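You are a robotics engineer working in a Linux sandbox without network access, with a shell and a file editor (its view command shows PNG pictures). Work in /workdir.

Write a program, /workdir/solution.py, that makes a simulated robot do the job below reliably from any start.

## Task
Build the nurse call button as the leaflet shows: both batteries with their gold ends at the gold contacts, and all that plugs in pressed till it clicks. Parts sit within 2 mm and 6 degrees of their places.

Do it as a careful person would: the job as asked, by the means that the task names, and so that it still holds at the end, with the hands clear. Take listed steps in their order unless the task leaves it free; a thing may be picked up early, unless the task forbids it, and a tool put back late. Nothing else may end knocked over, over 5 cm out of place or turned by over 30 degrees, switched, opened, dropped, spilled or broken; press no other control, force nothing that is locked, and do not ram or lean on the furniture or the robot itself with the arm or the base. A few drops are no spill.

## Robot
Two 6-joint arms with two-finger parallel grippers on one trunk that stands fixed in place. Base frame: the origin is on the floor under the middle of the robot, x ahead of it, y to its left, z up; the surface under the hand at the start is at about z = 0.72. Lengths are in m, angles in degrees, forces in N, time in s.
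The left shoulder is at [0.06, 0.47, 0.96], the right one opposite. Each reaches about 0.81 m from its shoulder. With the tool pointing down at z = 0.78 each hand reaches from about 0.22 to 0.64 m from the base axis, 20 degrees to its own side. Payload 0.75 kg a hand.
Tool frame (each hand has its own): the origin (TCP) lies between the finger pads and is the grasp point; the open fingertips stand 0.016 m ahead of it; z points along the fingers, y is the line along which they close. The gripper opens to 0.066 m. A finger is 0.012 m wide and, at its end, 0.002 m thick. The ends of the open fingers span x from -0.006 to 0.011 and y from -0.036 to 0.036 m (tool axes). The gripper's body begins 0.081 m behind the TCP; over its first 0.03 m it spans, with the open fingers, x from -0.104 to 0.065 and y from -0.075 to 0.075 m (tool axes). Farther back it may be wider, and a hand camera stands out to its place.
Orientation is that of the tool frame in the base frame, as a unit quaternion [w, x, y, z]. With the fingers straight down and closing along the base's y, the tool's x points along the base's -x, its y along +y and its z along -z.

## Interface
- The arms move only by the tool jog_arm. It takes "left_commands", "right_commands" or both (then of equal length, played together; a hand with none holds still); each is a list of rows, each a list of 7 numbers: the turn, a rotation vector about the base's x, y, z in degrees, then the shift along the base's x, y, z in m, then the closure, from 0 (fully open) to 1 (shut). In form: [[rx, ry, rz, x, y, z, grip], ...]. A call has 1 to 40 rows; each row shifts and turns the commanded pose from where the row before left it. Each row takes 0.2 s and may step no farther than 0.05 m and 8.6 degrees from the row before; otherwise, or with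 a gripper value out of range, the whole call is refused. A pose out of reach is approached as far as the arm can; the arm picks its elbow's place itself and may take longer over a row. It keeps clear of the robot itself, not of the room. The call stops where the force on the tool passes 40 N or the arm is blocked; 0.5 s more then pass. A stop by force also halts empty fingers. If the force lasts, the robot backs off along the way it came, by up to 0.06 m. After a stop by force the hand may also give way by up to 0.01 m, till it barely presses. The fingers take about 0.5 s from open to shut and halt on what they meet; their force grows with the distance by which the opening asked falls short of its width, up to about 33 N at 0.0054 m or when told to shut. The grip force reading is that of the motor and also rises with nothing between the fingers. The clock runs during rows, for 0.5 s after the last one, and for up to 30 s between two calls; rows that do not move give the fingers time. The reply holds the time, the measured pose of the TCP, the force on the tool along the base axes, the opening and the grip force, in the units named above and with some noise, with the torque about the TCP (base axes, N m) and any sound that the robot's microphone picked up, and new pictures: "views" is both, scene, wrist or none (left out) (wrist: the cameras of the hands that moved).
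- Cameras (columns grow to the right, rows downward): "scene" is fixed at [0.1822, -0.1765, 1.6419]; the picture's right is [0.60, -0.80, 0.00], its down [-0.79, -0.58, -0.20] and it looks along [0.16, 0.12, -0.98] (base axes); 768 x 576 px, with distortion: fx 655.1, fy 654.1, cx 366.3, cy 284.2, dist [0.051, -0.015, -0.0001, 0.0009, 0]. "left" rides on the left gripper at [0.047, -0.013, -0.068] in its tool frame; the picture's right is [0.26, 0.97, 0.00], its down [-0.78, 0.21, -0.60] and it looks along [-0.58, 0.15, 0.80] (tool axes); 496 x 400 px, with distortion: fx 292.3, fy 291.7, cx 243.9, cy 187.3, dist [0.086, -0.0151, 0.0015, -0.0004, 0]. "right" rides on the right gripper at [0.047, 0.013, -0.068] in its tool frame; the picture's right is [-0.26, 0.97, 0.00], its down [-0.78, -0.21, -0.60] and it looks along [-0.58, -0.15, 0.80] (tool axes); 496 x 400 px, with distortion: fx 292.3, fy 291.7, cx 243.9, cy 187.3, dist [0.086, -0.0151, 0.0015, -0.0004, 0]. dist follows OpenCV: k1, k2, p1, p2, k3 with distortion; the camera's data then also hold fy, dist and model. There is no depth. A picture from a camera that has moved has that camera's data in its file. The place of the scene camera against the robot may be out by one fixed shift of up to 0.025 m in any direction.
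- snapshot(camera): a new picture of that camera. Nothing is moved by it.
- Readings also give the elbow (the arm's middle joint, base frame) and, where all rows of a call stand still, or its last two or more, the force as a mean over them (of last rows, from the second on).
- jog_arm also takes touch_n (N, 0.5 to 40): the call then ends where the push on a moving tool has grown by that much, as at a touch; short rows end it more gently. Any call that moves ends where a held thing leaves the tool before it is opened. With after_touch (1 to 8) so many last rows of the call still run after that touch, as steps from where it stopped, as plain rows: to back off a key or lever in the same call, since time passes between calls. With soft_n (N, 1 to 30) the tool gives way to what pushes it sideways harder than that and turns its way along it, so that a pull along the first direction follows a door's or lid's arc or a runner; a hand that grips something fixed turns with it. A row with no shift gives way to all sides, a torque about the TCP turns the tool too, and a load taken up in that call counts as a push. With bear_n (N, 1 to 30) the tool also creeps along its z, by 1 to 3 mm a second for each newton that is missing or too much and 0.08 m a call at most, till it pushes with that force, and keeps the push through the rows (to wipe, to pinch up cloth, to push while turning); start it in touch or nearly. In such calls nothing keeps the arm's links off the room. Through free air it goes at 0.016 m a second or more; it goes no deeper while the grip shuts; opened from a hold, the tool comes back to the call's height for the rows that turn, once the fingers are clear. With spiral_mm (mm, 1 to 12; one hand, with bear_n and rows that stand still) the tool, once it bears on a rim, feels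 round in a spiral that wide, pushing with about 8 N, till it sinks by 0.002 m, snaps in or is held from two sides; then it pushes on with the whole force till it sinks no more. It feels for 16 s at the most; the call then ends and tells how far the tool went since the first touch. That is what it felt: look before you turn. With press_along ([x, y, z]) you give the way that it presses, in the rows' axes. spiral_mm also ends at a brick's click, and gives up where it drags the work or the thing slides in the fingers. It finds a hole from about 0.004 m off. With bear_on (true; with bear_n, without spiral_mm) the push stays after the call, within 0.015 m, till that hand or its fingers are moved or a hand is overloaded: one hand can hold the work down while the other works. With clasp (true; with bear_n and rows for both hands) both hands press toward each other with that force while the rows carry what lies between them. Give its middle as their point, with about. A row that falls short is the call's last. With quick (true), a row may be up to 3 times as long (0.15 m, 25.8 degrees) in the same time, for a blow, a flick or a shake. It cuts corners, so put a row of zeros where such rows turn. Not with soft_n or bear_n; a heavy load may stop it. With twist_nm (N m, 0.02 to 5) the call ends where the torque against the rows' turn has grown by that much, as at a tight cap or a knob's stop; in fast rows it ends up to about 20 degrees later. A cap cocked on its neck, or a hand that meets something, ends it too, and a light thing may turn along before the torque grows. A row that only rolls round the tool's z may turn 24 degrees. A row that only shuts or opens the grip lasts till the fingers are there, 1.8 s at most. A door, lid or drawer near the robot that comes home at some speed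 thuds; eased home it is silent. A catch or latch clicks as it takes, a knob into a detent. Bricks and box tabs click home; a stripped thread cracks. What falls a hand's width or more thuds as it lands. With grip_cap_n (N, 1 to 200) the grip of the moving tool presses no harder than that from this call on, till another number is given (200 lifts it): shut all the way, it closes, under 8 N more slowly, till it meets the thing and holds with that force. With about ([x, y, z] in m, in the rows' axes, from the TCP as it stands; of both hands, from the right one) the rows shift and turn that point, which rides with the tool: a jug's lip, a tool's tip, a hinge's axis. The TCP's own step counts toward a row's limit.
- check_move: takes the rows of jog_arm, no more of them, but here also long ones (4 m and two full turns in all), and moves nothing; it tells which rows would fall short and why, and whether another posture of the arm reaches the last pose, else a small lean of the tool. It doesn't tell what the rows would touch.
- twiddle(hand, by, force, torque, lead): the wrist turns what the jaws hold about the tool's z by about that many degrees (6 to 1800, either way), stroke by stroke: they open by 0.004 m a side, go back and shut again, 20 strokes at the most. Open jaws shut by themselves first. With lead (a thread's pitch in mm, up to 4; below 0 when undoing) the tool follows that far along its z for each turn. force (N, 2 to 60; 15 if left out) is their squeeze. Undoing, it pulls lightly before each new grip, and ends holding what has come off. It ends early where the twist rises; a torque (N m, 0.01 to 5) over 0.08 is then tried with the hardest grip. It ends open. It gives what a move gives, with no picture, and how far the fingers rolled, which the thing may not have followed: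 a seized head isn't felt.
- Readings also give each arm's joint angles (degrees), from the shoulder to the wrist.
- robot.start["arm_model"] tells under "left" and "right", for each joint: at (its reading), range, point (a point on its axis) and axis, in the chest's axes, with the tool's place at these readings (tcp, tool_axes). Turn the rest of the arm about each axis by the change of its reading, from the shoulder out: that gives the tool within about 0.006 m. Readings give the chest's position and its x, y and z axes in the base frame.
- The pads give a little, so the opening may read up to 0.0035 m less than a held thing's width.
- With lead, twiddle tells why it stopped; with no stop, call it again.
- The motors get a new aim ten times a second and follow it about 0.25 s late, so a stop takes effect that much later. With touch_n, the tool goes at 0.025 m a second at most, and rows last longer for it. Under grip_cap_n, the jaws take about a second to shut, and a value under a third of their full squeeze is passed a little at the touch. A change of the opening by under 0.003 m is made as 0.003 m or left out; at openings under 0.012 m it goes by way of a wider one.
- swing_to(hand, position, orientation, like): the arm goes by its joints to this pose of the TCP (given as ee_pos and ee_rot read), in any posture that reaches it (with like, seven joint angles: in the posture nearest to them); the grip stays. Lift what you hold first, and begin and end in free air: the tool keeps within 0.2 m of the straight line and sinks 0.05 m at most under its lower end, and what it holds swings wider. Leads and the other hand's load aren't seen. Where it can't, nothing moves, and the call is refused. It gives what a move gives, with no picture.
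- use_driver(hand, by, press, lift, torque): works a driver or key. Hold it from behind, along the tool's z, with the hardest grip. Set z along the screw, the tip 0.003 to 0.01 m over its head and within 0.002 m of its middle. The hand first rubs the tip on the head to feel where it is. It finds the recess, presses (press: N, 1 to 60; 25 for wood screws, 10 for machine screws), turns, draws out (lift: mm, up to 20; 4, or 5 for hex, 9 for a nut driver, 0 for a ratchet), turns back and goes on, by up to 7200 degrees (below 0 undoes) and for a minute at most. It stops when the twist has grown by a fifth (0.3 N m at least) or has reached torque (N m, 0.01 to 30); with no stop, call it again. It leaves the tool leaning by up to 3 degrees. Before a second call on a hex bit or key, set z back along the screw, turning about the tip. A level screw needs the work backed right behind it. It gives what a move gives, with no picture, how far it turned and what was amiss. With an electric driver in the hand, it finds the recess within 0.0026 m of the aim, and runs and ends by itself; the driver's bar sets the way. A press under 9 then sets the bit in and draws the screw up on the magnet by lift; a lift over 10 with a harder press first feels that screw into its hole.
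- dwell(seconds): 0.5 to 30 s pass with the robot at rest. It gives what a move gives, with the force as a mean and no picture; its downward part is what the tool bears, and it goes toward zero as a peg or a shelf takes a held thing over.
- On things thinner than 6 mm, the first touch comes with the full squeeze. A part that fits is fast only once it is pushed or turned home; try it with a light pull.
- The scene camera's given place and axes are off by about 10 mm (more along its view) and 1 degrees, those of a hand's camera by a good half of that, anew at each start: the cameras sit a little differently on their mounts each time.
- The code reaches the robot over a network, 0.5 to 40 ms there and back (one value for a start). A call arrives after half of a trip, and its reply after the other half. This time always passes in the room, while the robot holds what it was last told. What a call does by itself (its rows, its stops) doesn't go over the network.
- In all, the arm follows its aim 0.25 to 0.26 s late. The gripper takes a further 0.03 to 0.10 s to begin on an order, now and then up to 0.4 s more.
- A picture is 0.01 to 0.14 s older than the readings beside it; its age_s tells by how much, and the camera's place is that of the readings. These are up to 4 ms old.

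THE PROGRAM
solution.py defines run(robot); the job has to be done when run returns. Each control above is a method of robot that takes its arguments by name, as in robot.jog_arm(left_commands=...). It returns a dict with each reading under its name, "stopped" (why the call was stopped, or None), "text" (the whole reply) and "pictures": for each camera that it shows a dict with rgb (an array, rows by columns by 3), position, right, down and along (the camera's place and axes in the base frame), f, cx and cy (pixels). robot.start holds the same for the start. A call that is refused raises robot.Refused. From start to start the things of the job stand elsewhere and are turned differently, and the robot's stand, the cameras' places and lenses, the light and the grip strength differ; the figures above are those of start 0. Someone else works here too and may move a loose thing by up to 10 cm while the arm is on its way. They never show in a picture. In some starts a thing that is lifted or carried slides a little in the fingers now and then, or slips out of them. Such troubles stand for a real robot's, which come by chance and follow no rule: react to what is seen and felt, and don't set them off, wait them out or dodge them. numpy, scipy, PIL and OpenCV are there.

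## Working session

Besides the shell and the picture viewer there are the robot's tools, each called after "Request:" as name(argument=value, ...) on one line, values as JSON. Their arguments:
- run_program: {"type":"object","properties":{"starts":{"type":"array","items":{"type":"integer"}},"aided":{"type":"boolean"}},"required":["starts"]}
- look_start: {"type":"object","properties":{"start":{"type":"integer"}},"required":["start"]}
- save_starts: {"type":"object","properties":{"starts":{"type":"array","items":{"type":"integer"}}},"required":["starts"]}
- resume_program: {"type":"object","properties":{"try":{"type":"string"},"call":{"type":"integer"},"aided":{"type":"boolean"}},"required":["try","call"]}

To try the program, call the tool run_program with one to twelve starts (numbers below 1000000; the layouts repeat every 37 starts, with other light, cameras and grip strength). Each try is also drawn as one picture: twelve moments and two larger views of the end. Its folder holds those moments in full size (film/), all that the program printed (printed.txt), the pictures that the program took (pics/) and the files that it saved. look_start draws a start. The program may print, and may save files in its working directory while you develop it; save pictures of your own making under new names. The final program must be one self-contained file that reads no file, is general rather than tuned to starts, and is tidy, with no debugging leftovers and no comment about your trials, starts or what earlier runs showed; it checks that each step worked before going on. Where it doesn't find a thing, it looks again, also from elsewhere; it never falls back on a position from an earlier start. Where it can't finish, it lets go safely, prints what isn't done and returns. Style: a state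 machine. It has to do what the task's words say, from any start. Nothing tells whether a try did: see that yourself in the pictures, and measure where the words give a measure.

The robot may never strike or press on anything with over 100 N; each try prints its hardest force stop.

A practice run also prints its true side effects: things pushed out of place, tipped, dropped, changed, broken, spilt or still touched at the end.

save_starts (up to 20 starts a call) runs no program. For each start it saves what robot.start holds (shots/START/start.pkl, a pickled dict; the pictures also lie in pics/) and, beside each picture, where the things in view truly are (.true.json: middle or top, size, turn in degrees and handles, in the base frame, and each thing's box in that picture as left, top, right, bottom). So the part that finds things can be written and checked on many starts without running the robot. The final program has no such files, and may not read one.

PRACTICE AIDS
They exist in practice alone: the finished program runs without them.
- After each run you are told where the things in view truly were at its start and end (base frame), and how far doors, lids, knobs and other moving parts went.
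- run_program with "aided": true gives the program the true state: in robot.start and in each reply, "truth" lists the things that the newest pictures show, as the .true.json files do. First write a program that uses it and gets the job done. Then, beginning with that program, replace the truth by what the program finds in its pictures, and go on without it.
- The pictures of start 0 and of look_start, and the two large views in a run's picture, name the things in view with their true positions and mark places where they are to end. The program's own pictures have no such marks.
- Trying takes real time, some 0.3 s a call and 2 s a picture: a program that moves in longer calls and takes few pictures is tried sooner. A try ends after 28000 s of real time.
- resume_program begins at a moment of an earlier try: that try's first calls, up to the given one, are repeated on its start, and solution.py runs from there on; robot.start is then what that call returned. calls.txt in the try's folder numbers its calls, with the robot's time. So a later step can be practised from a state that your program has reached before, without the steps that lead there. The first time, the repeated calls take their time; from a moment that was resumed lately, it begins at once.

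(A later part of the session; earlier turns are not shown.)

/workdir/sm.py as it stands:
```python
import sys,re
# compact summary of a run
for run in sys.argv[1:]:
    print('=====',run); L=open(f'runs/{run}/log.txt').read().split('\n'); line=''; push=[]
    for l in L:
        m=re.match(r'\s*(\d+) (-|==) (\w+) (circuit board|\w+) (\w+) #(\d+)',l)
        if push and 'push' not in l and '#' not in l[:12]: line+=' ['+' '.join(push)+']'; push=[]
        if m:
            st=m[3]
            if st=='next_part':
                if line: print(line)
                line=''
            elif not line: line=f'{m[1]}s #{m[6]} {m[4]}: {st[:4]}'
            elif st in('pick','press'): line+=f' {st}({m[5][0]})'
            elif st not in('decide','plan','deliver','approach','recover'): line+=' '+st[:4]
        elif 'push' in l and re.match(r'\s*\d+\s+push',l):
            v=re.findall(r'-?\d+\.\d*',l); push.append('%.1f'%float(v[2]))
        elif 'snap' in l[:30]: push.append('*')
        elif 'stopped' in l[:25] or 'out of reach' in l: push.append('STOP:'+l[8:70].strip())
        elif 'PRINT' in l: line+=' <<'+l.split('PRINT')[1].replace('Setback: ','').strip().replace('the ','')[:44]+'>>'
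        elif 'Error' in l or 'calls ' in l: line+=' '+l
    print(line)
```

Request:
run_program(starts=[37,41,43,45,48,49,52,57,63,64,67,68], aided=true)

```text
start 37: the program ran to its end; ended at 1016 s after 508 calls; force stops 0; side effects: none; picture: runs/043_start37/film.png
truly, at the start (base frame, m): circuit board middle [0.495, 0.05, 0.741], turned -90.0 degrees; signal lamp middle [0.297, -0.022, 0.736], turned 144.0 degrees; round buzzer middle [0.462, -0.024, 0.735], turned 19.0 degrees; push switch middle [0.41, 0.055, 0.736], turned -90.0 degrees; radio module middle [0.365, 0.124, 0.735], turned -36.0 degrees; battery cell middle [0.279, -0.309, 0.736], turned 8.0 degrees; battery cell middle [0.383, -0.281, 0.736], turned -14.0 degrees; call unit cover middle [0.34, -0.135, 0.742], turned -90.0 degrees; round call key middle [0.28, -0.372, 0.737], turned -53.0 degrees; lamp lens middle [0.387, -0.243, 0.737], turned 172.0 degrees; call unit back middle [0.46, -0.135, 0.739], turned -90.0 degrees; purple work board middle [0.41, -0.135, 0.728], turned -90.0 degrees; call button leaflet middle [0.645, -0.135, 0.853], turned -90.0 degrees
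truly, at the end (base frame, m): circuit board middle [0.459, -0.107, 0.743], turned -90.0 degrees; signal lamp middle [0.459, -0.072, 0.748], turned -31.0 degrees; round buzzer middle [0.459, -0.096, 0.747], turned 92.0 degrees; push switch middle [0.459, -0.124, 0.748], turned -89.0 degrees; radio module middle [0.454, -0.147, 0.747], turned -91.0 degrees; battery cell middle [0.472, -0.189, 0.745], turned -90.0 degrees; call unit cover middle [0.459, -0.136, 0.748], turned -90.0 degrees; round call key middle [0.459, -0.124, 0.764], turned -25.0 degrees; lamp lens middle [0.459, -0.072, 0.764], turned -141.0 degrees; purple work board middle [0.41, -0.135, 0.728], turned -90.0 degrees; call unit back middle [0.459, -0.136, 0.739], turned -90.0 degrees
The call button is built.
calls 508 pics 117 real 1720 cpu 211 setbacks 0

start 41: the program ran to its end; ended at 931 s after 489 calls; force stops 0; side effects: none; picture: runs/043_start41/film.png
truly, at the start (base frame, m): circuit board middle [0.495, 0.2, 0.741], turned -90.0 degrees; signal lamp middle [0.373, 0.269, 0.736], turned 82.0 degrees; round buzzer middle [0.364, 0.168, 0.735], turned -177.0 degrees; push switch middle [0.424, 0.124, 0.736], turned -95.0 degrees; radio module middle [0.277, 0.226, 0.735], turned -119.0 degrees; battery cell middle [0.358, -0.173, 0.736], turned -7.0 degrees; battery cell middle [0.515, -0.238, 0.736], turned -42.0 degrees; call unit cover middle [0.32, 0.029, 0.742], turned 94.0 degrees; round call key middle [0.285, -0.147, 0.737], turned -105.0 degrees; lamp lens middle [0.34, -0.109, 0.737], turned 4.0 degrees; call unit back middle [0.46, 0.015, 0.739], turned -90.0 degrees; purple work board middle [0.41, 0.015, 0.728], turned -90.0 degrees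; call button leaflet middle [0.645, 0.015, 0.853], turned -90.0 degrees
truly, at the end (base frame, m): circuit board middle [0.459, 0.044, 0.743], turned -90.0 degrees; push switch middle [0.459, 0.027, 0.748], turned -1.0 degrees; radio module middle [0.454, 0.004, 0.748], turned -90.0 degrees; call unit cover middle [0.459, 0.015, 0.748], turned -90.0 degrees; round call key middle [0.459, 0.027, 0.764], turned 16.0 degrees; lamp lens middle [0.459, 0.079, 0.764], turned 110.0 degrees
The call button is built.
calls 489 pics 115 real 1608 cpu 197 setbacks 2

start 43: the program ran to its end; ended at 1007 s after 543 calls; force stops 0; side effects: none; picture: runs/043_start43/film.png
truly, at the start (base frame, m): circuit board middle [0.545, 0.2, 0.741], turned -90.0 degrees; signal lamp middle [0.341, 0.203, 0.736], turned -75.0 degrees; round buzzer middle [0.449, 0.02, 0.735], turned -3.0 degrees; push switch middle [0.413, 0.159, 0.736], turned -119.0 degrees; radio module middle [0.433, 0.252, 0.735], turned 76.0 degrees; battery cell middle [0.521, -0.136, 0.736], turned -80.0 degrees; battery cell middle [0.311, -0.037, 0.727], turned 93.0 degrees; call unit cover middle [0.39, 0.015, 0.742], turned -90.0 degrees; round call key middle [0.461, -0.113, 0.737], turned -16.0 degrees; lamp lens middle [0.334, -0.29, 0.729], turned 179.0 degrees; purple work board middle [0.46, 0.015, 0.728], turned -90.0 degrees; call unit back middle [0.51, 0.015, 0.739], turned -90.0 degrees; call button leaflet middle [0.695, 0.015, 0.853], turned -90.0 degrees
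truly, at the end (base frame, m): circuit board middle [0.509, 0.044, 0.743], turned -90.0 degrees; push switch middle [0.509, 0.027, 0.748], turned -90.0 degrees; call unit cover middle [0.509, 0.015, 0.748], turned -90.0 degrees; round call key middle [0.509, 0.027, 0.764], turned 63.0 degrees; lamp lens middle [0.509, 0.079, 0.764], turned -57.0 degrees
The call button is built.
calls 543 pics 118 real 1726 cpu 195 setbacks 3

start 45: the program ran to its end; ended at 1023 s after 504 calls; force stops 0; side effects: none; picture: runs/043_start45/film.png
truly, at the start (base frame, m): circuit board middle [0.545, 0.2, 0.741], turned -90.0 degrees; signal lamp middle [0.346, 0.261, 0.736], turned 170.0 degrees; round buzzer middle [0.423, 0.123, 0.735], turned 85.0 degrees; push switch middle [0.493, 0.135, 0.736], turned -107.0 degrees; radio module middle [0.591, 0.256, 0.735], turned -176.0 degrees; battery cell middle [0.396, -0.239, 0.736], turned 77.0 degrees; battery cell middle [0.507, -0.131, 0.736], turned 96.0 degrees; call unit cover middle [0.362, 0.081, 0.742], turned -85.0 degrees; round call key middle [0.36, -0.114, 0.737], turned -132.0 degrees; lamp lens middle [0.336, -0.065, 0.737], turned -84.0 degrees; purple work board middle [0.46, 0.015, 0.728], turned -90.0 degrees; call unit back middle [0.51, 0.015, 0.739], turned -90.0 degrees
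truly, at the end (base frame, m): call unit cover middle [0.51, 0.015, 0.748], turned -90.0 degrees; round call key middle [0.51, 0.027, 0.764], turned -100.0 degrees; lamp lens middle [0.51, 0.079, 0.764], turned -38.0 degrees
The call button is built.
calls 504 pics 129 real 1618 cpu 207 setbacks 11

start 48: the program ran to its end; ended at 1262 s after 580 calls; force stops 0; side effects: none; picture: runs/043_start48/film.png
truly, at the start (base frame, m): circuit board middle [0.545, 0.15, 0.741], turned -90.0 degrees; signal lamp middle [0.316, 0.045, 0.726], turned -93.0 degrees; round buzzer middle [0.445, -0.026, 0.735], turned 92.0 degrees; push switch middle [0.468, 0.125, 0.736], turned 116.0 degrees; radio module middle [0.487, 0.222, 0.735], turned -113.0 degrees; battery cell middle [0.516, -0.17, 0.736], turned 150.0 degrees; battery cell middle [0.559, -0.262, 0.736], turned 2.0 degrees; call unit cover middle [0.39, -0.035, 0.742], turned -90.0 degrees; round call key middle [0.451, -0.185, 0.737], turned 21.0 degrees; lamp lens middle [0.325, -0.371, 0.729], turned 177.0 degrees; purple work board middle [0.46, -0.035, 0.728], turned -90.0 degrees; call unit back middle [0.51, -0.035, 0.739], turned -90.0 degrees; call button leaflet middle [0.695, -0.035, 0.853], turned -90.0 degrees
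truly, at the end (base frame, m): circuit board middle [0.509, -0.006, 0.743], turned -90.0 degrees; push switch middle [0.509, -0.023, 0.748], turned -179.0 degrees; radio module middle [0.504, -0.046, 0.747], turned -89.0 degrees; call unit cover middle [0.509, -0.035, 0.748], turned -90.0 degrees; round call key middle [0.509, -0.023, 0.764], turned 150.0 degrees; lamp lens middle [0.509, 0.029, 0.764], turned 177.0 degrees
The call button is built.
calls 580 pics 141 real 2023 cpu 282 setbacks 1

start 49: the program ran to its end; ended at 1284 s after 615 calls; force stops 0; side effects: none; picture: runs/043_start49/film.png
truly, at the start (base frame, m): circuit board middle [0.495, 0.15, 0.741], turned -90.0 degrees; signal lamp middle [0.553, 0.212, 0.726], turned 82.0 degrees; round buzzer middle [0.358, 0.033, 0.735], turned 93.0 degrees; push switch middle [0.438, 0.109, 0.736], turned -88.0 degrees; radio module middle [0.524, -0.048, 0.735], turned -40.0 degrees; battery cell middle [0.285, -0.239, 0.736], turned -76.0 degrees; battery cell middle [0.287, -0.082, 0.736], turned 156.0 degrees; call unit cover middle [0.364, -0.268, 0.742], turned -99.0 degrees; round call key middle [0.289, -0.176, 0.737], turned -85.0 degrees; lamp lens middle [0.28, 0.034, 0.737], turned 32.0 degrees; purple work board middle [0.41, -0.035, 0.728], turned -90.0 degrees; call unit back middle [0.46, -0.035, 0.739], turned -90.0 degrees; call button leaflet middle [0.645, -0.035, 0.853], turned -90.0 degrees
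truly, at the end (base frame, m): circuit board middle [0.459, -0.006, 0.743], turned -90.0 degrees; push switch middle [0.459, -0.023, 0.748], turned -89.0 degrees; call unit cover middle [0.459, -0.036, 0.748], turned -90.0 degrees; round call key middle [0.459, -0.024, 0.764], turned 41.0 degrees; lamp lens middle [0.459, 0.028, 0.764], turned -132.0 degrees
The call button is built.
calls 615 pics 146 real 1976 cpu 272 setbacks 1

start 52: the program ran to its end; ended at 1408 s after 766 calls; force stops 0; side effects: none; picture: runs/043_start52/film.png
truly, at the start (base frame, m): circuit board middle [0.545, 0.25, 0.741], turned -90.0 degrees; signal lamp middle [0.316, 0.315, 0.727], turned -130.0 degrees; round buzzer middle [0.441, 0.211, 0.735], turned -23.0 degrees; push switch middle [0.503, 0.232, 0.736], turned 39.0 degrees; radio module middle [0.374, 0.143, 0.735], turned 10.0 degrees; battery cell middle [0.549, -0.066, 0.736], turned 44.0 degrees; battery cell middle [0.475, -0.154, 0.736], turned 92.0 degrees; call unit cover middle [0.408, -0.08, 0.742], turned 82.0 degrees; round call key middle [0.334, -0.215, 0.737], turned 121.0 degrees; lamp lens middle [0.305, 0.155, 0.73], turned -69.0 degrees; purple work board middle [0.46, 0.065, 0.728], turned -90.0 degrees; call unit back middle [0.51, 0.065, 0.739], turned -90.0 degrees; call button leaflet middle [0.695, 0.065, 0.853], turned -90.0 degrees
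truly, at the end (base frame, m): call unit cover middle [0.509, 0.066, 0.748], turned -90.0 degrees; round call key middle [0.509, 0.078, 0.764], turned -117.0 degrees; lamp lens middle [0.509, 0.13, 0.764], turned 144.0 degrees
The call button is built.
calls 766 pics 171 real 2095 cpu 243 setbacks 4

start 57: the program ran to its end; ended at 1168 s after 569 calls; force stops 0; side effects: none; picture: runs/043_start57/film.png
truly, at the start (base frame, m): circuit board middle [0.495, 0.05, 0.741], turned -90.0 degrees; signal lamp middle [0.267, 0.135, 0.727], turned -176.0 degrees; round buzzer middle [0.382, -0.005, 0.735], turned 141.0 degrees; push switch middle [0.362, 0.051, 0.736], turned 95.0 degrees; radio module middle [0.361, 0.124, 0.735], turned -10.0 degrees; battery cell middle [0.467, -0.279, 0.736], turned -75.0 degrees; battery cell middle [0.442, -0.356, 0.736], turned 180.0 degrees; call unit cover middle [0.34, -0.135, 0.742], turned -90.0 degrees; round call key middle [0.264, 0.01, 0.733], turned 137.0 degrees; lamp lens middle [0.283, -0.357, 0.737], turned 149.0 degrees; call unit back middle [0.46, -0.135, 0.739], turned -90.0 degrees; purple work board middle [0.41, -0.135, 0.728], turned -90.0 degrees; call button leaflet middle [0.652, -0.129, 0.853], turned -90.0 degrees
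truly, at the end (base frame, m): call unit cover middle [0.459, -0.136, 0.748], turned -90.0 degrees; round call key middle [0.459, -0.124, 0.764], turned 124.0 degrees; lamp lens middle [0.459, -0.072, 0.764], turned -163.0 degrees; purple work board middle [0.41, -0.136, 0.728], turned -90.0 degrees; call unit back middle [0.459, -0.136, 0.739], turned -90.0 degrees
The call button is built.
calls 569 pics 137 real 1951 cpu 283 setbacks 3

start 63: the program ran to its end; ended at 1307 s after 658 calls; force stops 0; side effects: none; picture: runs/043_start63/film.png
truly, at the start (base frame, m): circuit board middle [0.545, 0.2, 0.741], turned -90.0 degrees; signal lamp middle [0.351, 0.313, 0.727], turned 134.0 degrees; round buzzer middle [0.455, 0.047, 0.735], turned 83.0 degrees; push switch middle [0.421, 0.165, 0.736], turned 83.0 degrees; radio module middle [0.343, 0.133, 0.735], turned 121.0 degrees; battery cell middle [0.537, -0.13, 0.737], turned 116.0 degrees; battery cell middle [0.526, -0.217, 0.736], turned 14.0 degrees; call unit cover middle [0.387, -0.083, 0.742], turned 75.0 degrees; round call key middle [0.315, -0.219, 0.733], turned -51.0 degrees; lamp lens middle [0.609, -0.22, 0.729], turned -88.0 degrees; purple work board middle [0.46, 0.015, 0.728], turned -90.0 degrees; call unit back middle [0.51, 0.015, 0.739], turned -90.0 degrees; call button leaflet middle [0.698, 0.03, 0.853], turned -89.0 degrees
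truly, at the end (base frame, m): call unit cover middle [0.509, 0.016, 0.748], turned -90.0 degrees; round call key middle [0.509, 0.028, 0.764], turned 63.0 degrees; lamp lens middle [0.509, 0.08, 0.764], turned -136.0 degrees
The call button is built.
calls 658 pics 153 real 2052 cpu 244 setbacks 5

start 64: the program ran to its end; ended at 1906 s after 816 calls; force stops 0; side effects: none; picture: runs/043_start64/film.png
truly, at the start (base frame, m): circuit board middle [0.595, 0.25, 0.741], turned -90.0 degrees; signal lamp middle [0.386, 0.395, 0.727], turned -163.0 degrees; round buzzer middle [0.461, 0.252, 0.735], turned 25.0 degrees; push switch middle [0.51, 0.255, 0.736], turned -90.0 degrees; radio module middle [0.5, 0.322, 0.735], turned 159.0 degrees; battery cell middle [0.52, -0.122, 0.736], turned 44.0 degrees; battery cell middle [0.383, -0.105, 0.736], turned -31.0 degrees; call unit cover middle [0.429, 0.114, 0.742], turned 64.0 degrees; round call key middle [0.6, -0.163, 0.737], turned 90.0 degrees; lamp lens middle [0.482, -0.03, 0.737], turned 170.0 degrees; purple work board middle [0.51, 0.065, 0.728], turned -90.0 degrees; call unit back middle [0.56, 0.065, 0.739], turned -90.0 degrees
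truly, at the end (base frame, m): call unit cover middle [0.559, 0.066, 0.748], turned -90.0 degrees; round call key middle [0.559, 0.078, 0.764], turned 154.0 degrees; lamp lens middle [0.559, 0.13, 0.764], turned -145.0 degrees
The call button is built.
calls 816 pics 195 real 2622 cpu 561 setbacks 14

start 67: the program ran to its end; ended at 1027 s after 580 calls; force stops 0; side effects: none; picture: runs/043_start67/film.png
truly, at the start (base frame, m): circuit board middle [0.545, 0.1, 0.741], turned -90.0 degrees; signal lamp middle [0.347, 0.185, 0.736], turned -79.0 degrees; round buzzer middle [0.453, 0.003, 0.735], turned 147.0 degrees; push switch middle [0.501, 0.1, 0.736], turned -94.0 degrees; radio module middle [0.366, 0.03, 0.735], turned -16.0 degrees; battery cell middle [0.36, -0.2, 0.736], turned -8.0 degrees; battery cell middle [0.355, -0.327, 0.736], turned -64.0 degrees; call unit cover middle [0.39, -0.085, 0.742], turned -90.0 degrees; round call key middle [0.484, -0.33, 0.737], turned -145.0 degrees; lamp lens middle [0.303, -0.115, 0.729], turned 88.0 degrees; purple work board middle [0.46, -0.085, 0.728], turned -90.0 degrees; call unit back middle [0.51, -0.085, 0.739], turned -90.0 degrees; call button leaflet middle [0.699, -0.103, 0.853], turned -91.0 degrees
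truly, at the end (base frame, m): circuit board middle [0.509, -0.057, 0.743], turned -90.0 degrees; signal lamp middle [0.509, -0.022, 0.748], turned 5.0 degrees; push switch middle [0.509, -0.074, 0.748], turned -91.0 degrees; call unit cover middle [0.509, -0.086, 0.748], turned -90.0 degrees; round call key middle [0.509, -0.074, 0.764], turned 36.0 degrees; lamp lens middle [0.509, -0.022, 0.764], turned 8.0 degrees
The call button is built.
calls 580 pics 118 real 1758 cpu 176 setbacks 1

start 68: the program ran to its end; ended at 919 s after 449 calls; force stops 0; side effects: none; picture: runs/043_start68/film.png
truly, at the start (base frame, m): circuit board middle [0.395, 0.15, 0.741], turned -90.0 degrees; signal lamp middle [0.222, 0.211, 0.736], turned 91.0 degrees; round buzzer middle [0.304, -0.017, 0.735], turned 33.0 degrees; push switch middle [0.338, 0.107, 0.736], turned 140.0 degrees; radio module middle [0.285, 0.229, 0.735], turned -118.0 degrees; battery cell middle [0.198, -0.187, 0.736], turned -9.0 degrees; battery cell middle [0.348, -0.238, 0.736], turned -31.0 degrees; call unit cover middle [0.24, -0.035, 0.742], turned -90.0 degrees; round call key middle [0.284, -0.189, 0.737], turned 67.0 degrees; lamp lens middle [0.291, -0.272, 0.737], turned 35.0 degrees; call unit back middle [0.36, -0.035, 0.739], turned -90.0 degrees; call button leaflet middle [0.545, -0.035, 0.853], turned -90.0 degrees; purple work board middle [0.31, -0.035, 0.728], turned -90.0 degrees
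truly, at the end (base frame, m): circuit board middle [0.359, -0.007, 0.743], turned -90.0 degrees; signal lamp middle [0.359, 0.028, 0.749], turned 165.0 degrees; round buzzer middle [0.359, 0.004, 0.747], turned 60.0 degrees; push switch middle [0.359, -0.024, 0.748], turned -1.0 degrees; radio module middle [0.354, -0.047, 0.747], turned -90.0 degrees; call unit cover middle [0.36, -0.036, 0.748], turned -90.0 degrees; round call key middle [0.36, -0.024, 0.764], turned 69.0 degrees; lamp lens middle [0.359, 0.028, 0.764], turned -68.0 degrees
The call button is built.
calls 449 pics 109 real 1646 cpu 247 setbacks 1
```

```bash
cd /workdir && python sm.py 043_start37 043_start41 043_start43 043_start45 043_start48 043_start49 043_start52 043_start57 043_start63 043_start64 043_start67 043_start68 | grep -E '=====|<<|with|STOP|stra|set_|insp|press' | cut -c1-700
```

```text
===== 043_start37
98s #21 circuit board: exam pick(l) set_ [1.3 0.4] exam pick(r) inse [0.3 0.2 -2.5] chec
466s #175 radio: exam pick(l) set_ [1.6 1.5] exam pick(r) inse [4.8 4.2 2.4 * -0.7 -0.3] chec
791s #365 circuit board: insp
800s #371 buzzer: insp
804s #373 lamp: insp
807s #375 radio: insp pick(r) stra chec
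835s #390 switch: insp
839s #392 battery: insp
841s #394 battery: insp
1010s #507 key: fini <<The call button is built.>> 1016 calls 508 pics 117 real 1720 cpu 211 setbacks 0
===== 043_start41
532s #236 battery: exam pick(r) <<battery is not where it was.>>
551s #242 battery: exam <<battery is not where it was.>>
663s #319 circuit board: insp
675s #322 buzzer: insp
679s #324 lamp: insp
682s #326 radio: insp pick(l) stra chec
706s #343 switch: insp
708s #345 battery: insp
710s #347 battery: insp
922s #488 key: fini <<The call button is built.>>  931 calls 489 pics 115 real 1608 cpu 197 setbacks 2
===== 043_start43
261s #101 lamp: sear exam <<lamp is not where it was.>>
449s #200 switch: exam pick(l) <<switch is not where it was.>>
481s #209 switch: exam <<switch is not where it was.>>
612s #298 battery: exam pick(r) set_ [0.0 -0.7] exam pick(r) inse [4.3 3.4 2.4 0.4 * -1.7 -1.7] chec
706s #355 circuit board: insp
709s #357 buzzer: insp
711s #359 lamp: insp
713s #361 radio: insp
716s #363 switch: insp
718s #365 battery: insp
720s #367 battery: insp
784s #411 lens: exam pick(r) set_ [2.4 0.8] exam pick(l) inse [3.3 0.5 0.5 0.2 -0.1 0.8] chec press(l) [1.2 0.1 -0.6 * -1.5 -0.6] chec
999s #542 key: fini <<The call button is built.>> 1008 calls 543 pics 118 real 1726 cpu 195 setbacks 3
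===== 043_start45
268s #122 radio: exam <<radio is not where it was.>>
383s #171 switch: exam pick(l) <<switch is not where it was.>>
415s #180 switch: exam pick(l) <<switch is not where it was.>>
426s #185 switch: exam pick(l) <<switch is not where it was.>>
446s #194 switch: exam pick(l) <<switch is not where it was.>>
456s #199 switch: exam <<switch is not where it was.>>
484s #208 switch: exam pick(l) <<switch is not where it was.>>
505s #213 switch: exam pick(l) <<switch is not where it was.>>
525s #218 switch: exam pick(l) <<switch is not where it was.>>
541s #223 switch: exam pick(l) <<switch is not where it was.>>
552s #228 switch: exam pick(l) <<switch is not where it was.>>
769s #353 circuit board: insp
772s #355 buzzer: insp
775s #357 lamp: insp
777s #359 radio: insp
781s #361 switch: insp
784s #363 battery: insp
786s #365 battery: insp
1015s #503 key: fini <<The call button is built.>> 1023 calls 504 pics 129 real 1618 cpu 207 setbacks 11
===== 043_start48
104s #21 lamp: sear exam <<lamp is not where it was.>>
421s #136 lamp: exam pick(l) set_ [-0.0 0.0] exam pick(l) inse [4.1 4.0 3.9 * 0.2 0.5] chec
553s #198 radio: exam pick(l) set_ [0.8 0.6] exam pick(r) inse [4.1 3.1 1.3 * -2.2 -2.1] chec
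686s #264 switch: exam pick(l) set_ [0.7 0.7] exam pick(r) inse [4.7 4.1 2.3 * -1.2 -1.3] chec
907s #390 circuit board: insp
913s #392 buzzer: insp
915s #394 lamp: insp
918s #396 radio: insp
920s #398 switch: insp
922s #400 battery: insp
925s #402 battery: insp
985s #445 lens: exam pick(r) set_ [0.6 -0.0] exam pick(l) set_ [-0.2 -0.2] exam pick(l) inse [2.9 -0.9 -1.4 * -2.6 -2.4] chec
1253s #579 key: fini <<The call button is built.>> 1262 calls 580 pics 141 real 2023 cpu 282 setbacks 1
===== 043_start49
137s #33 battery: sear exam <<battery is not where it was.>>
400s #135 lamp: exam pick(l) set_ [-0.1 -0.3] exam pick(r) set_ [0.5 0.5] exam pick(l) inse [4.9 1.7 1.6 * -1.1 -1.2] chec
602s #229 radio: exam pick(r) set_ [0.5 0.3] exam pick(r) inse [6.6 4.0 * -0.3 -0.2] chec
739s #300 switch: exam pick(l) set_ [0.9 0.1] exam pick(r) inse [5.0 * -0.8 -0.5] chec
1002s #459 circuit board: insp
1008s #461 buzzer: insp
1010s #463 lamp: insp
1013s #465 radio: insp pick(r) stra chec
1048s #486 switch: insp
1050s #488 battery: insp
1053s #490 circuit board: insp
1055s #492 battery: insp
1275s #614 key: fini <<The call button is built.>> 1284 calls 615 pics 146 real 1976 cpu 272 setbacks 1
===== 043_start52
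69s #19 lens: sear <<lens is nowhere to be seen.>>
112s #27 circuit board: exam pick(l) [STOP:#47 stopped in row 9 (left hand): the held thing left the tool] <<part slipped out of left hand.>>
353s #144 lamp: exam pick(l) inse [6.5 5.2 3.4 0.3 -0.2 0.3] chec insp press(l) [4.5 3.5 2.4 1.6 1.2 0.9 0.6 0.4 STOP:#204 stopped in row 3 (left hand): the held thing left the too] <<left arm was stopped.>>
464s #205 lamp: insp press(l) [4.1 2.0 * -0.5 -0.0] chec
552s #264 switch: exam pick(l) inse [4.0 4.7 4.5 4.4 4.7] with inse [4.4 4.2 4.1 3.9 4.2] chec insp pick(l) inse [3.9 3.9 2.5 * -1.1 -0.9] chec
680s #361 battery: exam pick(r) set_ [-1.1 -0.9] exam pick(l) inse [2.9 2.5 1.3 * -2.1 -2.0] chec
795s #425 battery: exam pick(r) set_ [-1.4 -1.8] exam pick(l) <<battery is not where it was.>>
929s #495 circuit board: insp
932s #497 buzzer: insp
936s #499 lamp: insp
938s #501 radio: insp pick(l) stra chec
969s #524 switch: insp
972s #526 battery: insp
974s #528 battery: insp
976s #530 cover: exam pick(r) set_ [0.5 0.3] exam pick(l) inse [1.9 0.4 0.2 -0.4 -0.6 * -1.1 -0.6] chec
1085s #598 lens: exam pick(l) set_ [0.3 0.4] exam pick(r) set_ [0.4 0.3] exam pick(l) inse [1.9 -0.0 * -1.2 -0.9] chec
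1285s #704 key: exam pick(r) set_ [0.7 0.3] exam pick(l) inse [2.6 0.7 * -0.6 0.1] chec
1400s #765 key: fini <<The call button is built.>> 1408 calls 766 pics 171 real 2095 cpu 243 setbacks 4
===== 043_start57
114s #21 radio: sear exam <<radio is not where it was.>>
150s #28 lamp: sear <<lamp is nowhere to be seen.>>
182s #34 circuit board: exam pick(r) inse [10.0 9.8 9.8] with inse [7.2 6.9 6.6] with inse [-0.7 -0.8 -0.8] chec
406s #165 lamp: exam <<lamp is not where it was.>>
446s #175 lamp: exam pick(l) set_ [-0.9 -1.0] exam pick(r) inse [5.1 4.3 2.8 * -0.6 -0.3] chec
589s #236 radio: exam pick(l) set_ [0.9 1.0] exam pick(r) inse [4.4 4.0 3.8 1.3 * -1.8 -1.6] chec
916s #418 circuit board: insp
920s #420 buzzer: insp
922s #422 lamp: insp
926s #424 radio: insp
929s #426 switch: insp
933s #428 battery: insp
935s #430 battery: insp
986s #470 lens: exam pick(r) inse [5.9 5.9] [1.9 1.4 1.2 1.0 0.9 1.3] chec press(r) [2.0 1.5 1.2 * 0.2 1.0] chec
1162s #568 key: fini <<The call button is built.>> 1168 calls 569 pics 137 real 1951 cpu 283 setbacks 3
===== 043_start63
86s #19 radio: sear exam <<radio is not where it was.>>
343s #151 radio: sear exam <<radio is not where it was.>>
404s #166 radio: exam <<radio is not where it was.>>
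470s #181 radio: exam pick(l) inse <<radio cannot be lined up with its place.>> inse [4.1 3.0 0.8 * -2.0 -1.9] chec
609s #267 battery: exam pick(r) inse [5.0 4.0 2.7 2.2 0.4 0.1 -0.2 -0.4 1.3] chec press(r) [5.7 * 0.7 -0.0] chec
790s #379 circuit board: insp
792s #381 buzzer: insp
794s #383 lamp: insp
797s #385 radio: insp
800s #387 switch: insp
803s #389 battery: insp
805s #391 battery: insp
807s #393 cover: exam pick(r) set_ [1.2 -0.4] exam pick(l) [STOP:#442 stopped in row 5 (left hand): the held thing left the too] <<part slipped out of left hand.>>
912s #443 cover: exam pick(l) inse [4.0 1.2 0.8 0.0 -0.0 -0.3 -0.3 -0.3 -0.1] chec press(l) [3.9 3.6 3.2 3.1 3.0 * 2.1 2.3] chec
999s #507 lens: exam pick(r) set_ [0.6 -0.6] exam pick(l) set_ [2.1 2.1] exam pick(l) inse [0.9 -0.2 -0.3 * -1.2 -1.1] chec
1176s #595 key: exam pick(r) set_ [0.9 0.2] exam pick(l) inse [1.5 0.7 0.6 * -0.1 0.1] chec
1299s #657 key: fini <<The call button is built.>> 1308 calls 658 pics 153 real 2052 cpu 244 setbacks 5
===== 043_start64
128s #26 lamp: sear exam <<lamp is not where it was.>>
161s #33 radio: sear exam <<radio is not where it was.>>
192s #41 circuit board: exam pick(l) [STOP:#61 stopped in row 7 (left hand): the held thing left the tool] <<part slipped out of left hand.>>
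392s #143 circuit board: insp
394s #145 lamp: sear exam pick(l) <<lamp is not where it was.>>
429s #154 lamp: exam <<lamp is not where it was.>>
448s #157 lamp: sear <<lamp is nowhere to be seen.>>
495s #166 lamp: sear <<lamp is nowhere to be seen.>>
525s #172 lamp: sear <<lamp is nowhere to be seen.>>
574s #180 lamp: sear <<lamp is nowhere to be seen.>>
622s #186 lamp: sear exam <<lamp is not where it was.>>
685s #196 lamp: sear exam <<lamp is not where it was.>>
764s #205 lamp: sear exam <<lamp is not where it was.>>
843s #216 lamp: sear exam pick(l) set_ [0.5 -1.6] exam pick(l) inse [4.7 5.6 5.2 3.9 * -0.1 -0.2] chec
1140s #373 battery: exam pick(r) set_ [2.3 -1.0] exam pick(l) <<battery is not where it was.>>
1230s #410 battery: exam <<battery is not where it was.>>
1245s #414 battery: sear exam pick(r) set_ [0.9 -0.6] exam pick(l) inse [4.3 4.1 2.9 1.2 0.7 0.6 0.5 0.4 0.5] chec press(l) [4.8 * 1.6 1.1] chec
1369s #491 battery: exam pick(r) set_ [0.7 -0.9] exam pick(l) inse [6.2 3.7 2.4 0.3 0.1 0.1 -0.0 -0.2 0.2] chec insp press(l) [* 2.7 3.2] chec
1542s #582 circuit board: insp
1544s #584 buzzer: insp
1546s #586 lamp: insp
1548s #588 radio: insp pick(l) stra chec
1571s #605 switch: insp
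1574s #607 battery: insp
1576s #609 battery: insp
1579s #611 cover: exam pick(l) inse [4.2 2.0 1.1 1.3 1.1 0.9 0.6 0.2 0.1] chec press(l) [4.2 3.8 3.5 3.5 3.5 3.4 * 2.3 2.3] chec
1698s #683 lens: exam pick(l) inse [3.4 1.4 1.0 -1.4 -1.5 -1.1] chec insp press(l) [2.4 1.6 1.1 * 0.6 0.8] chec
1793s #747 key: exam pick(r) set_ [0.3 0.2] exam pick(l) inse [3.7 0.3 -0.1 * -0.9 -0.9] chec
1899s #815 key: fini <<The call button is built.>> 1906 calls 816 pics 195 real 2622 cpu 561 setbacks 14
===== 043_start67
212s #67 buzzer: exam <<buzzer is not where it was.>>
463s #199 switch: exam pick(l) set_ [0.1 0.3] exam pick(r) inse [7.3 2.6 2.2 * -0.6 -0.6] chec
694s #346 circuit board: insp
699s #348 buzzer: insp
701s #350 lamp: insp
703s #352 radio: insp
707s #354 switch: insp
709s #356 battery: insp
711s #358 battery: insp
713s #360 cover: exam pick(r) inse [11.9 6.2 2.2 2.1 2.0 2.3] with inse [10.3 1.0 0.7 0.8 0.7 0.5 0.6 0.4 1.9] with inse [9.0 1.0 0.7 0.7 0.5 0.6 * -0.5 -0.4] chec
845s #470 lens: exam pick(r) set_ [0.3 0.4] exam pick(r) inse [2.7 -0.5 -1.0 * -2.0 -1.4] chec
1019s #579 key: fini <<The call button is built.>> 1027 calls 580 pics 118 real 1758 cpu 176 setbacks 1
===== 043_start68
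442s #168 switch: exam <<switch is not where it was.>>
576s #245 battery: exam pick(r) set_ [0.7 -0.5] exam pick(r) inse [4.3 3.6 2.5 * -1.4 -1.4] chec
690s #305 circuit board: insp
692s #307 buzzer: insp
694s #309 lamp: insp
699s #311 radio: insp pick(r) stra chec
727s #326 switch: insp
730s #328 battery: insp
732s #330 battery: insp
913s #448 key: fini <<The call button is built.>>  919 calls 449 pics 109 real 1646 cpu 247 setbacks 1
```

View /workdir/runs/043_start64/film.png

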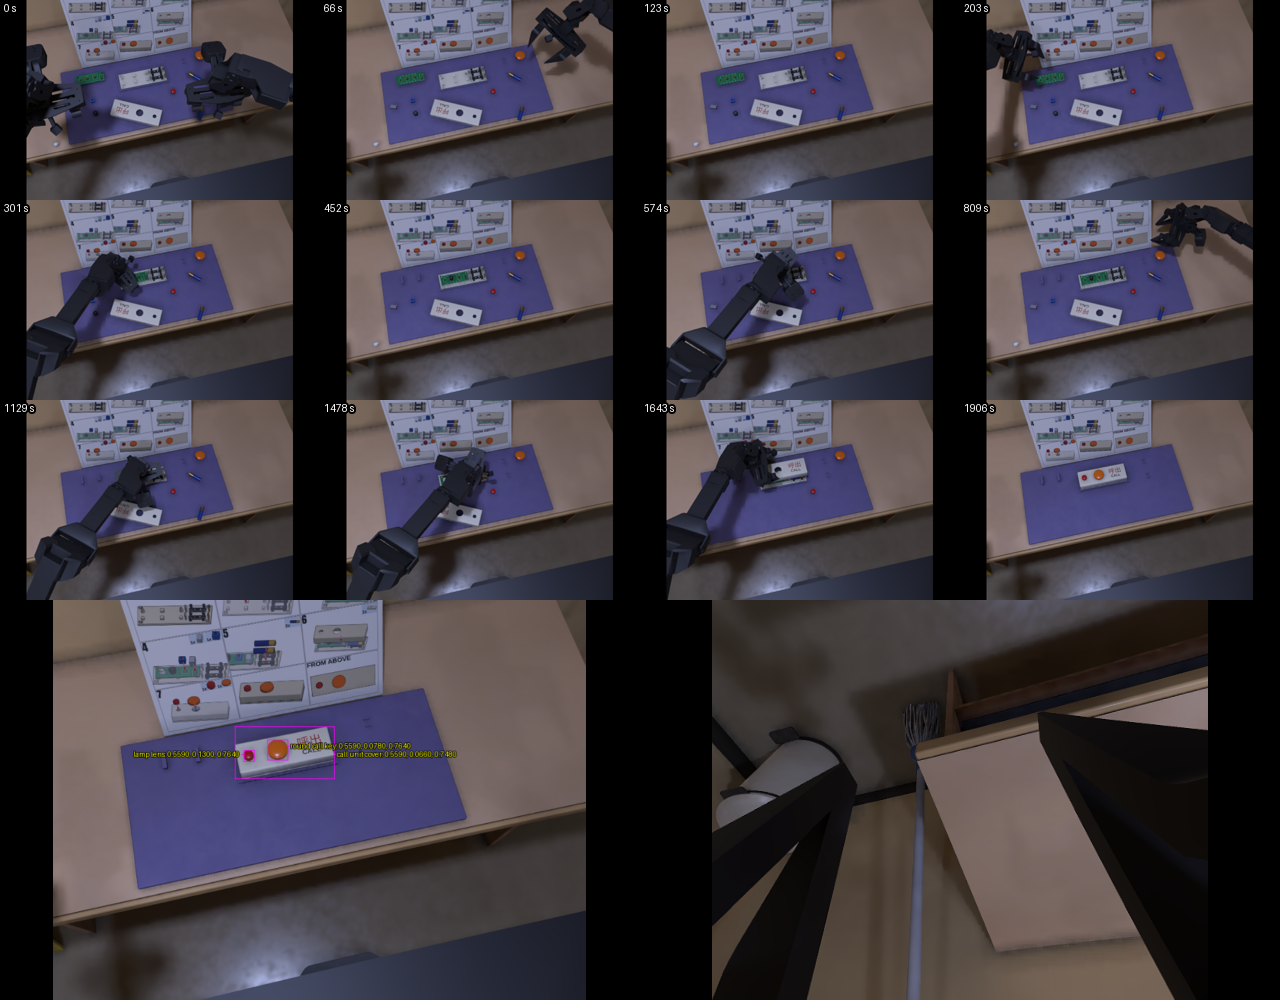

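```bash
cd /workdir && awk '$1>=383 && $1<=600' runs/043_start45/log.txt | cut -c1-210 | head -120; cat t50.py
```

```text
 383    v46 work board ok 146/146 s1.1 [-0.9  0.9 -0.3] [ 0.2  0.  -0. ]
 383    v46 back ok 271/289 s0.5 [ 0.2 -0.4  0.1] [-0.  -0.1  0. ]
 383    v46 circuit board ok 198/250 s0.7 [ 0.2 -0.1 -0. ] [-0.1 -0.  -0.2]
 383    v46 radio ok 44/44 s0.4 [-0.1  0.2 -0.1] [-0.  -0.1 -0.7]
 383 - decide radio left #171 cpu 108 U[10.7 -5.6 17.9] tilt 1 yaw -1 | err [ 0.7 -0.6 -0.1] tilt 2 yaw 179 [ 0.2 -0.1  0.1 -0.7] 
 383 == next_part radio left #171 cpu 108   
 383 - examine switch left #171 cpu 108   
 387    v47 work board ok 70/70 s0.8 [ 0.3  0.2 -0.2] [-0.  -0.1 -0.1]
 387    v47 back ok 35/35 s1.0 [ 0.5  0.3 -0.1] [-0.  -0.  -0.1]
 387     id103 switch [47] merit 0.88 odd 0.25 sure 0 U[-119.2  -15.3    9. ] tilt 11 yaw 163 | err [0.8 0.7 2. ] tilt 0 yaw -17 1.5s
 392    v48 work board ok 97/97 s0.9 [-0.4  0.2  0.2] [-0.1 -0.1 -0. ]
 392    v48 back ok 50/50 s0.9 [-0.2  0.3  0.1] [0.1 0.  0.1]
 392    v48 circuit board ok 36/46 s0.7 [ 0.2 -0.1 -0. ] [-0.   0.  -0.1]
 400    v49 work board ok 244/271 s1.2 [ 0.  -0.8  0. ] [-0.  -0.2  0. ]
 400    v49 back ok 282/294 s0.6 [-0.  -0.2  0.2] [-0.1  0.   0. ]
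 400    v49 circuit board ok 118/149 s0.7 [ 0.1 -0.1  0. ] [-0.  -0.  -0.1]
 400     id104 switch [47, 48, 49] merit 1.32 odd 0.00 sure 1 U[-119.6  -16.5    6.8] tilt 1 yaw 163 | err [ 0.4 -0.5 -0.2] tilt 0 yaw -17 5.3s
 400    v49 switch ok 66/66 s0.2 [-0.  0.  0.] [0.1 0.  0.2]
 400 - decide switch left #177 cpu 117 U[-119.6  -16.5    6.8] tilt 1 yaw 163 | err [ 0.4 -0.5 -0.2] tilt 0 yaw -17 [108.3 -12.1   0.8 -16.8] 
 400 - plan switch left #177 cpu 117   
 400    plan lw14:18>18 cost 6.3 0.7s
 400 - pick switch left #177 cpu 117   
 413    v50 work board ok 94/94 s0.8 [-0.1  0.3 -0.4] [-0.  -0.1 -0.1]
 413    v50 back ok 41/41 s0.6 [ 0.1  0.2 -0.2] [0. 0. 0.]
 413    v50 circuit board ok 34/34 s1.1 [0.2 0.  0.2] [0. 0. 0.]
 413    v50 switch BAD 14/49 s2.6 [ 1.9 -0.5 -0.1] [ 0.  -0.2  0.3]
 413    v50 switch BAD 14/49 s0.5 [ 2.  -0.5  0. ] [-0.  -0.   0.9]
 413 PRINT Setback: the switch is not where it was.
 413 - recover switch left #179 cpu 118   
 415 == next_part switch left #180 cpu 118   
 415 - examine switch left #180 cpu 118   
 418    v51 work board ok 78/82 s0.7 [-0.2  0.3 -0.3] [ 0.  -0.1 -0.1]
 418    v51 back ok 42/42 s0.5 [-0.   0.2 -0.2] [0.  0.  0.1]
 418    v51 circuit board ok 47/51 s1.1 [-0.  -0.3  0.1] [-0. -0. -0.]
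 418     id105 switch [51] merit 1.22 odd 0.00 sure 1 U[-119.7  -16.3    7.1] tilt 0 yaw 163 | err [ 0.3 -0.3  0.1] tilt 0 yaw -17 1.4s
 418    v51 switch ok 37/50 s0.4 [ 0.1 -0.   0.2] [ 0.1 -0.1  0.4]
 418     id106 battery [51] merit -0.13 odd 0.00 sure 0 U[-198.3  112.1   -0.1] tilt 1 yaw -141 | err [-344.3  113.1   -7.1] tilt 9 yaw -174 0.7s
 418     id107 battery [51] merit -0.13 odd 0.00 sure 0 U[-198.3  112.1   -0.1] tilt 1 yaw -141 | err [-344.3  113.1   -7.1] tilt 9 yaw -174 0.7s
 418 - decide switch left #182 cpu 121 U[-119.6  -16.3    7.2] tilt 0 yaw 164 | err [ 0.4 -0.3  0.2] tilt 0 yaw -17 [108.5 -11.8   0.3 -16.1] 
 418 - plan switch left #182 cpu 121   
 418    plan lw14:18>18 cost 6.7 0.7s
 418 - pick switch left #182 cpu 122   
 424    v52 work board ok 94/94 s0.6 [-0.1  0.1 -0.2] [-0.  -0.1 -0. ]
 424    v52 back ok 40/40 s0.4 [ 0.   0.  -0.1] [-0.   0.   0.1]
 424    v52 circuit board ok 28/31 s0.7 [0.1 0.  0.2] [0. 0. 0.]
 424    v52 switch BAD 14/49 s2.5 [ 1.9 -0.6 -0.1] [-0.  -0.3 -0.4]
 424    v52 switch BAD 16/49 s0.3 [-0.2 -0.   0.2] [ 0. -0. -1.]
 424 PRINT Setback: the switch is not where it was.
 424 - recover switch left #184 cpu 123   
 426 == next_part switch left #185 cpu 123   
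 426 - examine switch left #185 cpu 123   
 429    v53 work board ok 68/68 s0.3 [-0.   0.  -0.2] [ 0. -0. -0.]
 429    v53 back ok 35/35 s0.5 [ 0.2 -0.1 -0. ] [-0. -0.  0.]
 429     id108 switch [53] merit 0.80 odd 0.25 sure 0 U[-119.2  -15.5    5.8] tilt 13 yaw -16 | err [ 0.8  0.5 -1.2] tilt 0 yaw -17 1.6s
 433    v54 work board ok 65/69 s4.3 [-0.2  4.9 -2.7] [0.4 0.1 0. ]
 433    v54 back ok 58/64 s1.5 [-0.2  0.8 -0.6] [ 0.1  0.  -0.1]
 433    v54 circuit board BAD 45/60 s6.7 [ 0.3 -1.3  1.4] [ 0.2 -0.  -0.1]
 438    v55 work board ok 115/115 s1.0 [-0.3 -0.8  0.5] [-0.1 -0.1 -0. ]
 438    v55 back ok 60/60 s0.7 [-0.3  0.1  0. ] [0.1 0.  0. ]
 438    v55 circuit board ok 85/97 s1.2 [ 0.2  0.1 -0.2] [ 0.   0.1 -0.1]
 438     id109 switch [53, 54, 55] merit 1.22 odd 0.00 sure 1 U[-117.3  -17.1   10.6] tilt 0 yaw 73 | err [ 2.7 -1.1  3.6] tilt 0 yaw -17 3.8s
 438    v55 switch ok 54/58 s0.7 [ 0.   0.3 -0.4] [0.2 0.  0.2]
 438 - decide switch left #191 cpu 129 U[-117.5  -17.1   10.3] tilt 0 yaw 74 | err [ 2.5 -1.1  3.3] tilt 0 yaw -17 [106.5  -8.6   0.1 -16.1] 
 438 - plan switch left #191 cpu 129   
 438    plan lw14:18>18 cost 6.4 0.4s
 438 - pick switch left #191 cpu 130   
 444    v56 work board ok 96/96 s1.1 [-0.3 -1.1  0. ] [-0.1 -0.1 -0.1]
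 444    v56 back ok 41/41 s0.5 [ 0.  -0.2 -0.1] [-0.  0.  0.]
 444    v56 circuit board ok 37/38 s1.0 [ 0.  -0.1  0.3] [ 0. -0. -0.]
 444    v56 switch BAD 18/49 s3.8 [ 2.8  1.4 -0.5] [ 0.1 -0.3 -0.2]
 444    v56 switch BAD 18/49 s0.8 [ 2.9  1.4 -0.3] [ 0.1 -0.1 -0.2]
 444 PRINT Setback: the switch is not where it was.
 444 - recover switch left #193 cpu 130   
 446 == next_part switch left #194 cpu 130   
 446 - examine switch left #194 cpu 130   
 450    v57 work board ok 46/46 s1.5 [ 0.5 -1.2  0.1] [-0.1 -0.2  0.1]
 450    v57 back ok 40/40 s0.5 [ 0.2 -0.2  0.2] [-0.  0.  0.]
 450    v57 circuit board ok 33/44 s4.8 [-0.2  0.9 -0.9] [-0.1 -0.  -0. ]
 450     id110 switch [57] merit 1.49 odd 0.00 sure 1 U[-118.8  -16.4    7. ] tilt 1 yaw 163 | err [ 1.2 -0.4 -0. ] tilt 0 yaw -17 1.2s
 450    v57 switch ok 56/68 s0.3 [0.1 0.  0.1] [ 0.  -0.2  0.1]
 450 - decide switch left #196 cpu 132 U[-118.8  -16.4    7. ] tilt 1 yaw 163 | err [ 1.2 -0.4  0. ] tilt 0 yaw -17 [107.5 -11.8   0.5 -16.3] 
 450 - plan switch left #196 cpu 132   
 450    plan lw14:18>18 cost 6.2 0.3s
 450 - pick switch left #196 cpu 132   
 454    v58 work board ok 91/91 s0.7 [ 0.4 -0.6  0.2] [-0.1 -0.1 -0. ]
 454    v58 back ok 38/38 s0.4 [ 0.2 -0.1  0.1] [-0. -0.  0.]
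 454    v58 circuit board ok 26/26 s0.6 [-0.  -0.1  0.1] [ 0. -0. -0.]
 454    v58 switch BAD 15/50 s2.5 [2.  0.3 0.1] [-0.1 -0.2 -0. ]
 454    v58 switch BAD 18/50 s0.3 [-0.   0.9  0.3] [-0.   0.  -0.6]
 454 PRINT Setback: the switch is not where it was.
 454 - recover switch left #198 cpu 133   
 456 == next_part switch left #199 cpu 133   
 456 - examine switch left #199 cpu 133   
 459    v59 work board ok 36/36 s1.0 [ 0.1 -1.1  0.4] [-0. -0. -0.]
 459    v59 back ok 35/35 s0.9 [ 0.1 -0.4  0.1] [-0.  -0.1 -0.1]
 459    v59 circuit board ok 20/23 s3.9 [ 0.3  0.8 -0.5] [-0.1 -0.  -0.1]
 459     id111 switch [59] merit 0.88 odd 0.25 sure 0 U[-119.3  -15.1   11. ] tilt 10 yaw -107 | err [0.7 0.9 4. ] tilt 0 yaw -17 1.1s
 464    v60 work board ok 82/82 s0.9 [-0.4 -0.1  0. ] [-0.1  0.1  0.2]
 464    v60 back ok 34/34 s0.5 [-0.1  0.3 -0.1] [0. 0. 0.]
 464    v60 circuit board ok 22/27 s2.2 [-0.1 -0.4  0.2] [0.  0.  0.1]
 470    v61 work board ok 65/86 s4.9 [ 1.3  5.6 -0.6] [ 0.3 -0.1  0.2]
 470    v61 back ok 58/64 s1.7 [ 0.1  1.  -0.2] [ 0.  -0.1  0. ]
 470    v61 circuit board BAD 9/37 s1.2 [0.1 0.  0.2] [ 0.1 -0.1 -0.1]
 470     id112 switch [59, 60, 61] merit 0.57 odd 0.00 sure 1 U[-120.1  -15.4    8.5] tilt 1 yaw 163 | err [-0.1  0.6  1.5] tilt 0 yaw -17 8.4s
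 470     id113 switch [59] none 0.0s
 470     id114 switch [59] none 0.0s
 470     id115 switch [59] none 0.0s
 470     id116 battery [59] merit -0.56 odd 0.00 sure 1 U[-124.5  -31.3    6.8] tilt 0 yaw -106 | err [-270.5  -30.3   -0.2] tilt 9 yaw -174 0.7s
 470     id117 battery [59] merit -0.56 odd 0.00 sure 1 U[-124.5  -31.3    6.8] tilt 0 yaw -106 | err [-270.5  -30.3   -0.2] tilt 9 yaw -174 0.7s
 470 PRINT Setback: the switch is not where it was.
 470 - recover switch left #205 cpu 145   
 481 == next_part switch left #206 cpu 145   
 481 - search switch left #206 cpu 145   
 484    v62 work board ok 111/112 s2.9 [-1.2 -3.7  0.8] [-0.3  0.  -0. ]
 484    v62 back ok 67/67 s1.8 [-0.4 -1.  -0. ] [-0.1  0.   0. ]
 484    v62 circuit board ok 69/77 s1.6 [-0.  -0.4  0.3] [-0. -0.  0.]
 484     id118 switch [62] merit 1.34 odd 0.00 sure 1 U[-119.9  -16.5    6.7] tilt 1 yaw 76 | err [ 0.1 -0.5 -0.3] tilt 0 yaw -17 1.3s
 484 == next_part switch left #208 cpu 147   
 484 - examine switch left #208 cpu 147   
 492    v63 work board ok 185/203 s1.7 [-0.5 -1.3 -0. ] [ 0.1  0.1 -0.1]
from har import *
import sys
run=sys.argv[1]; name=sys.argv[2]; ims=[]
for n in map(int,sys.argv[3:]):
    S,I=load(run); job,sc=scene_for(run,S[n]); v=view_for(run,job,n); p=[t for t in sc.things if t.name==name][0]
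    T=sc.pose(p) if not p.seated else sc.belief.value[p]
    ims+= [label(crop(v,apply(T,p.centre),p.radius*1.8,260),f'v{n}'),crop(v,apply(T,p.centre),p.radius*1.8,260,((p.solids,T),sc.bodies(p)+[(v.fingers,v.tool)]))]
sheet(ims,4)
```

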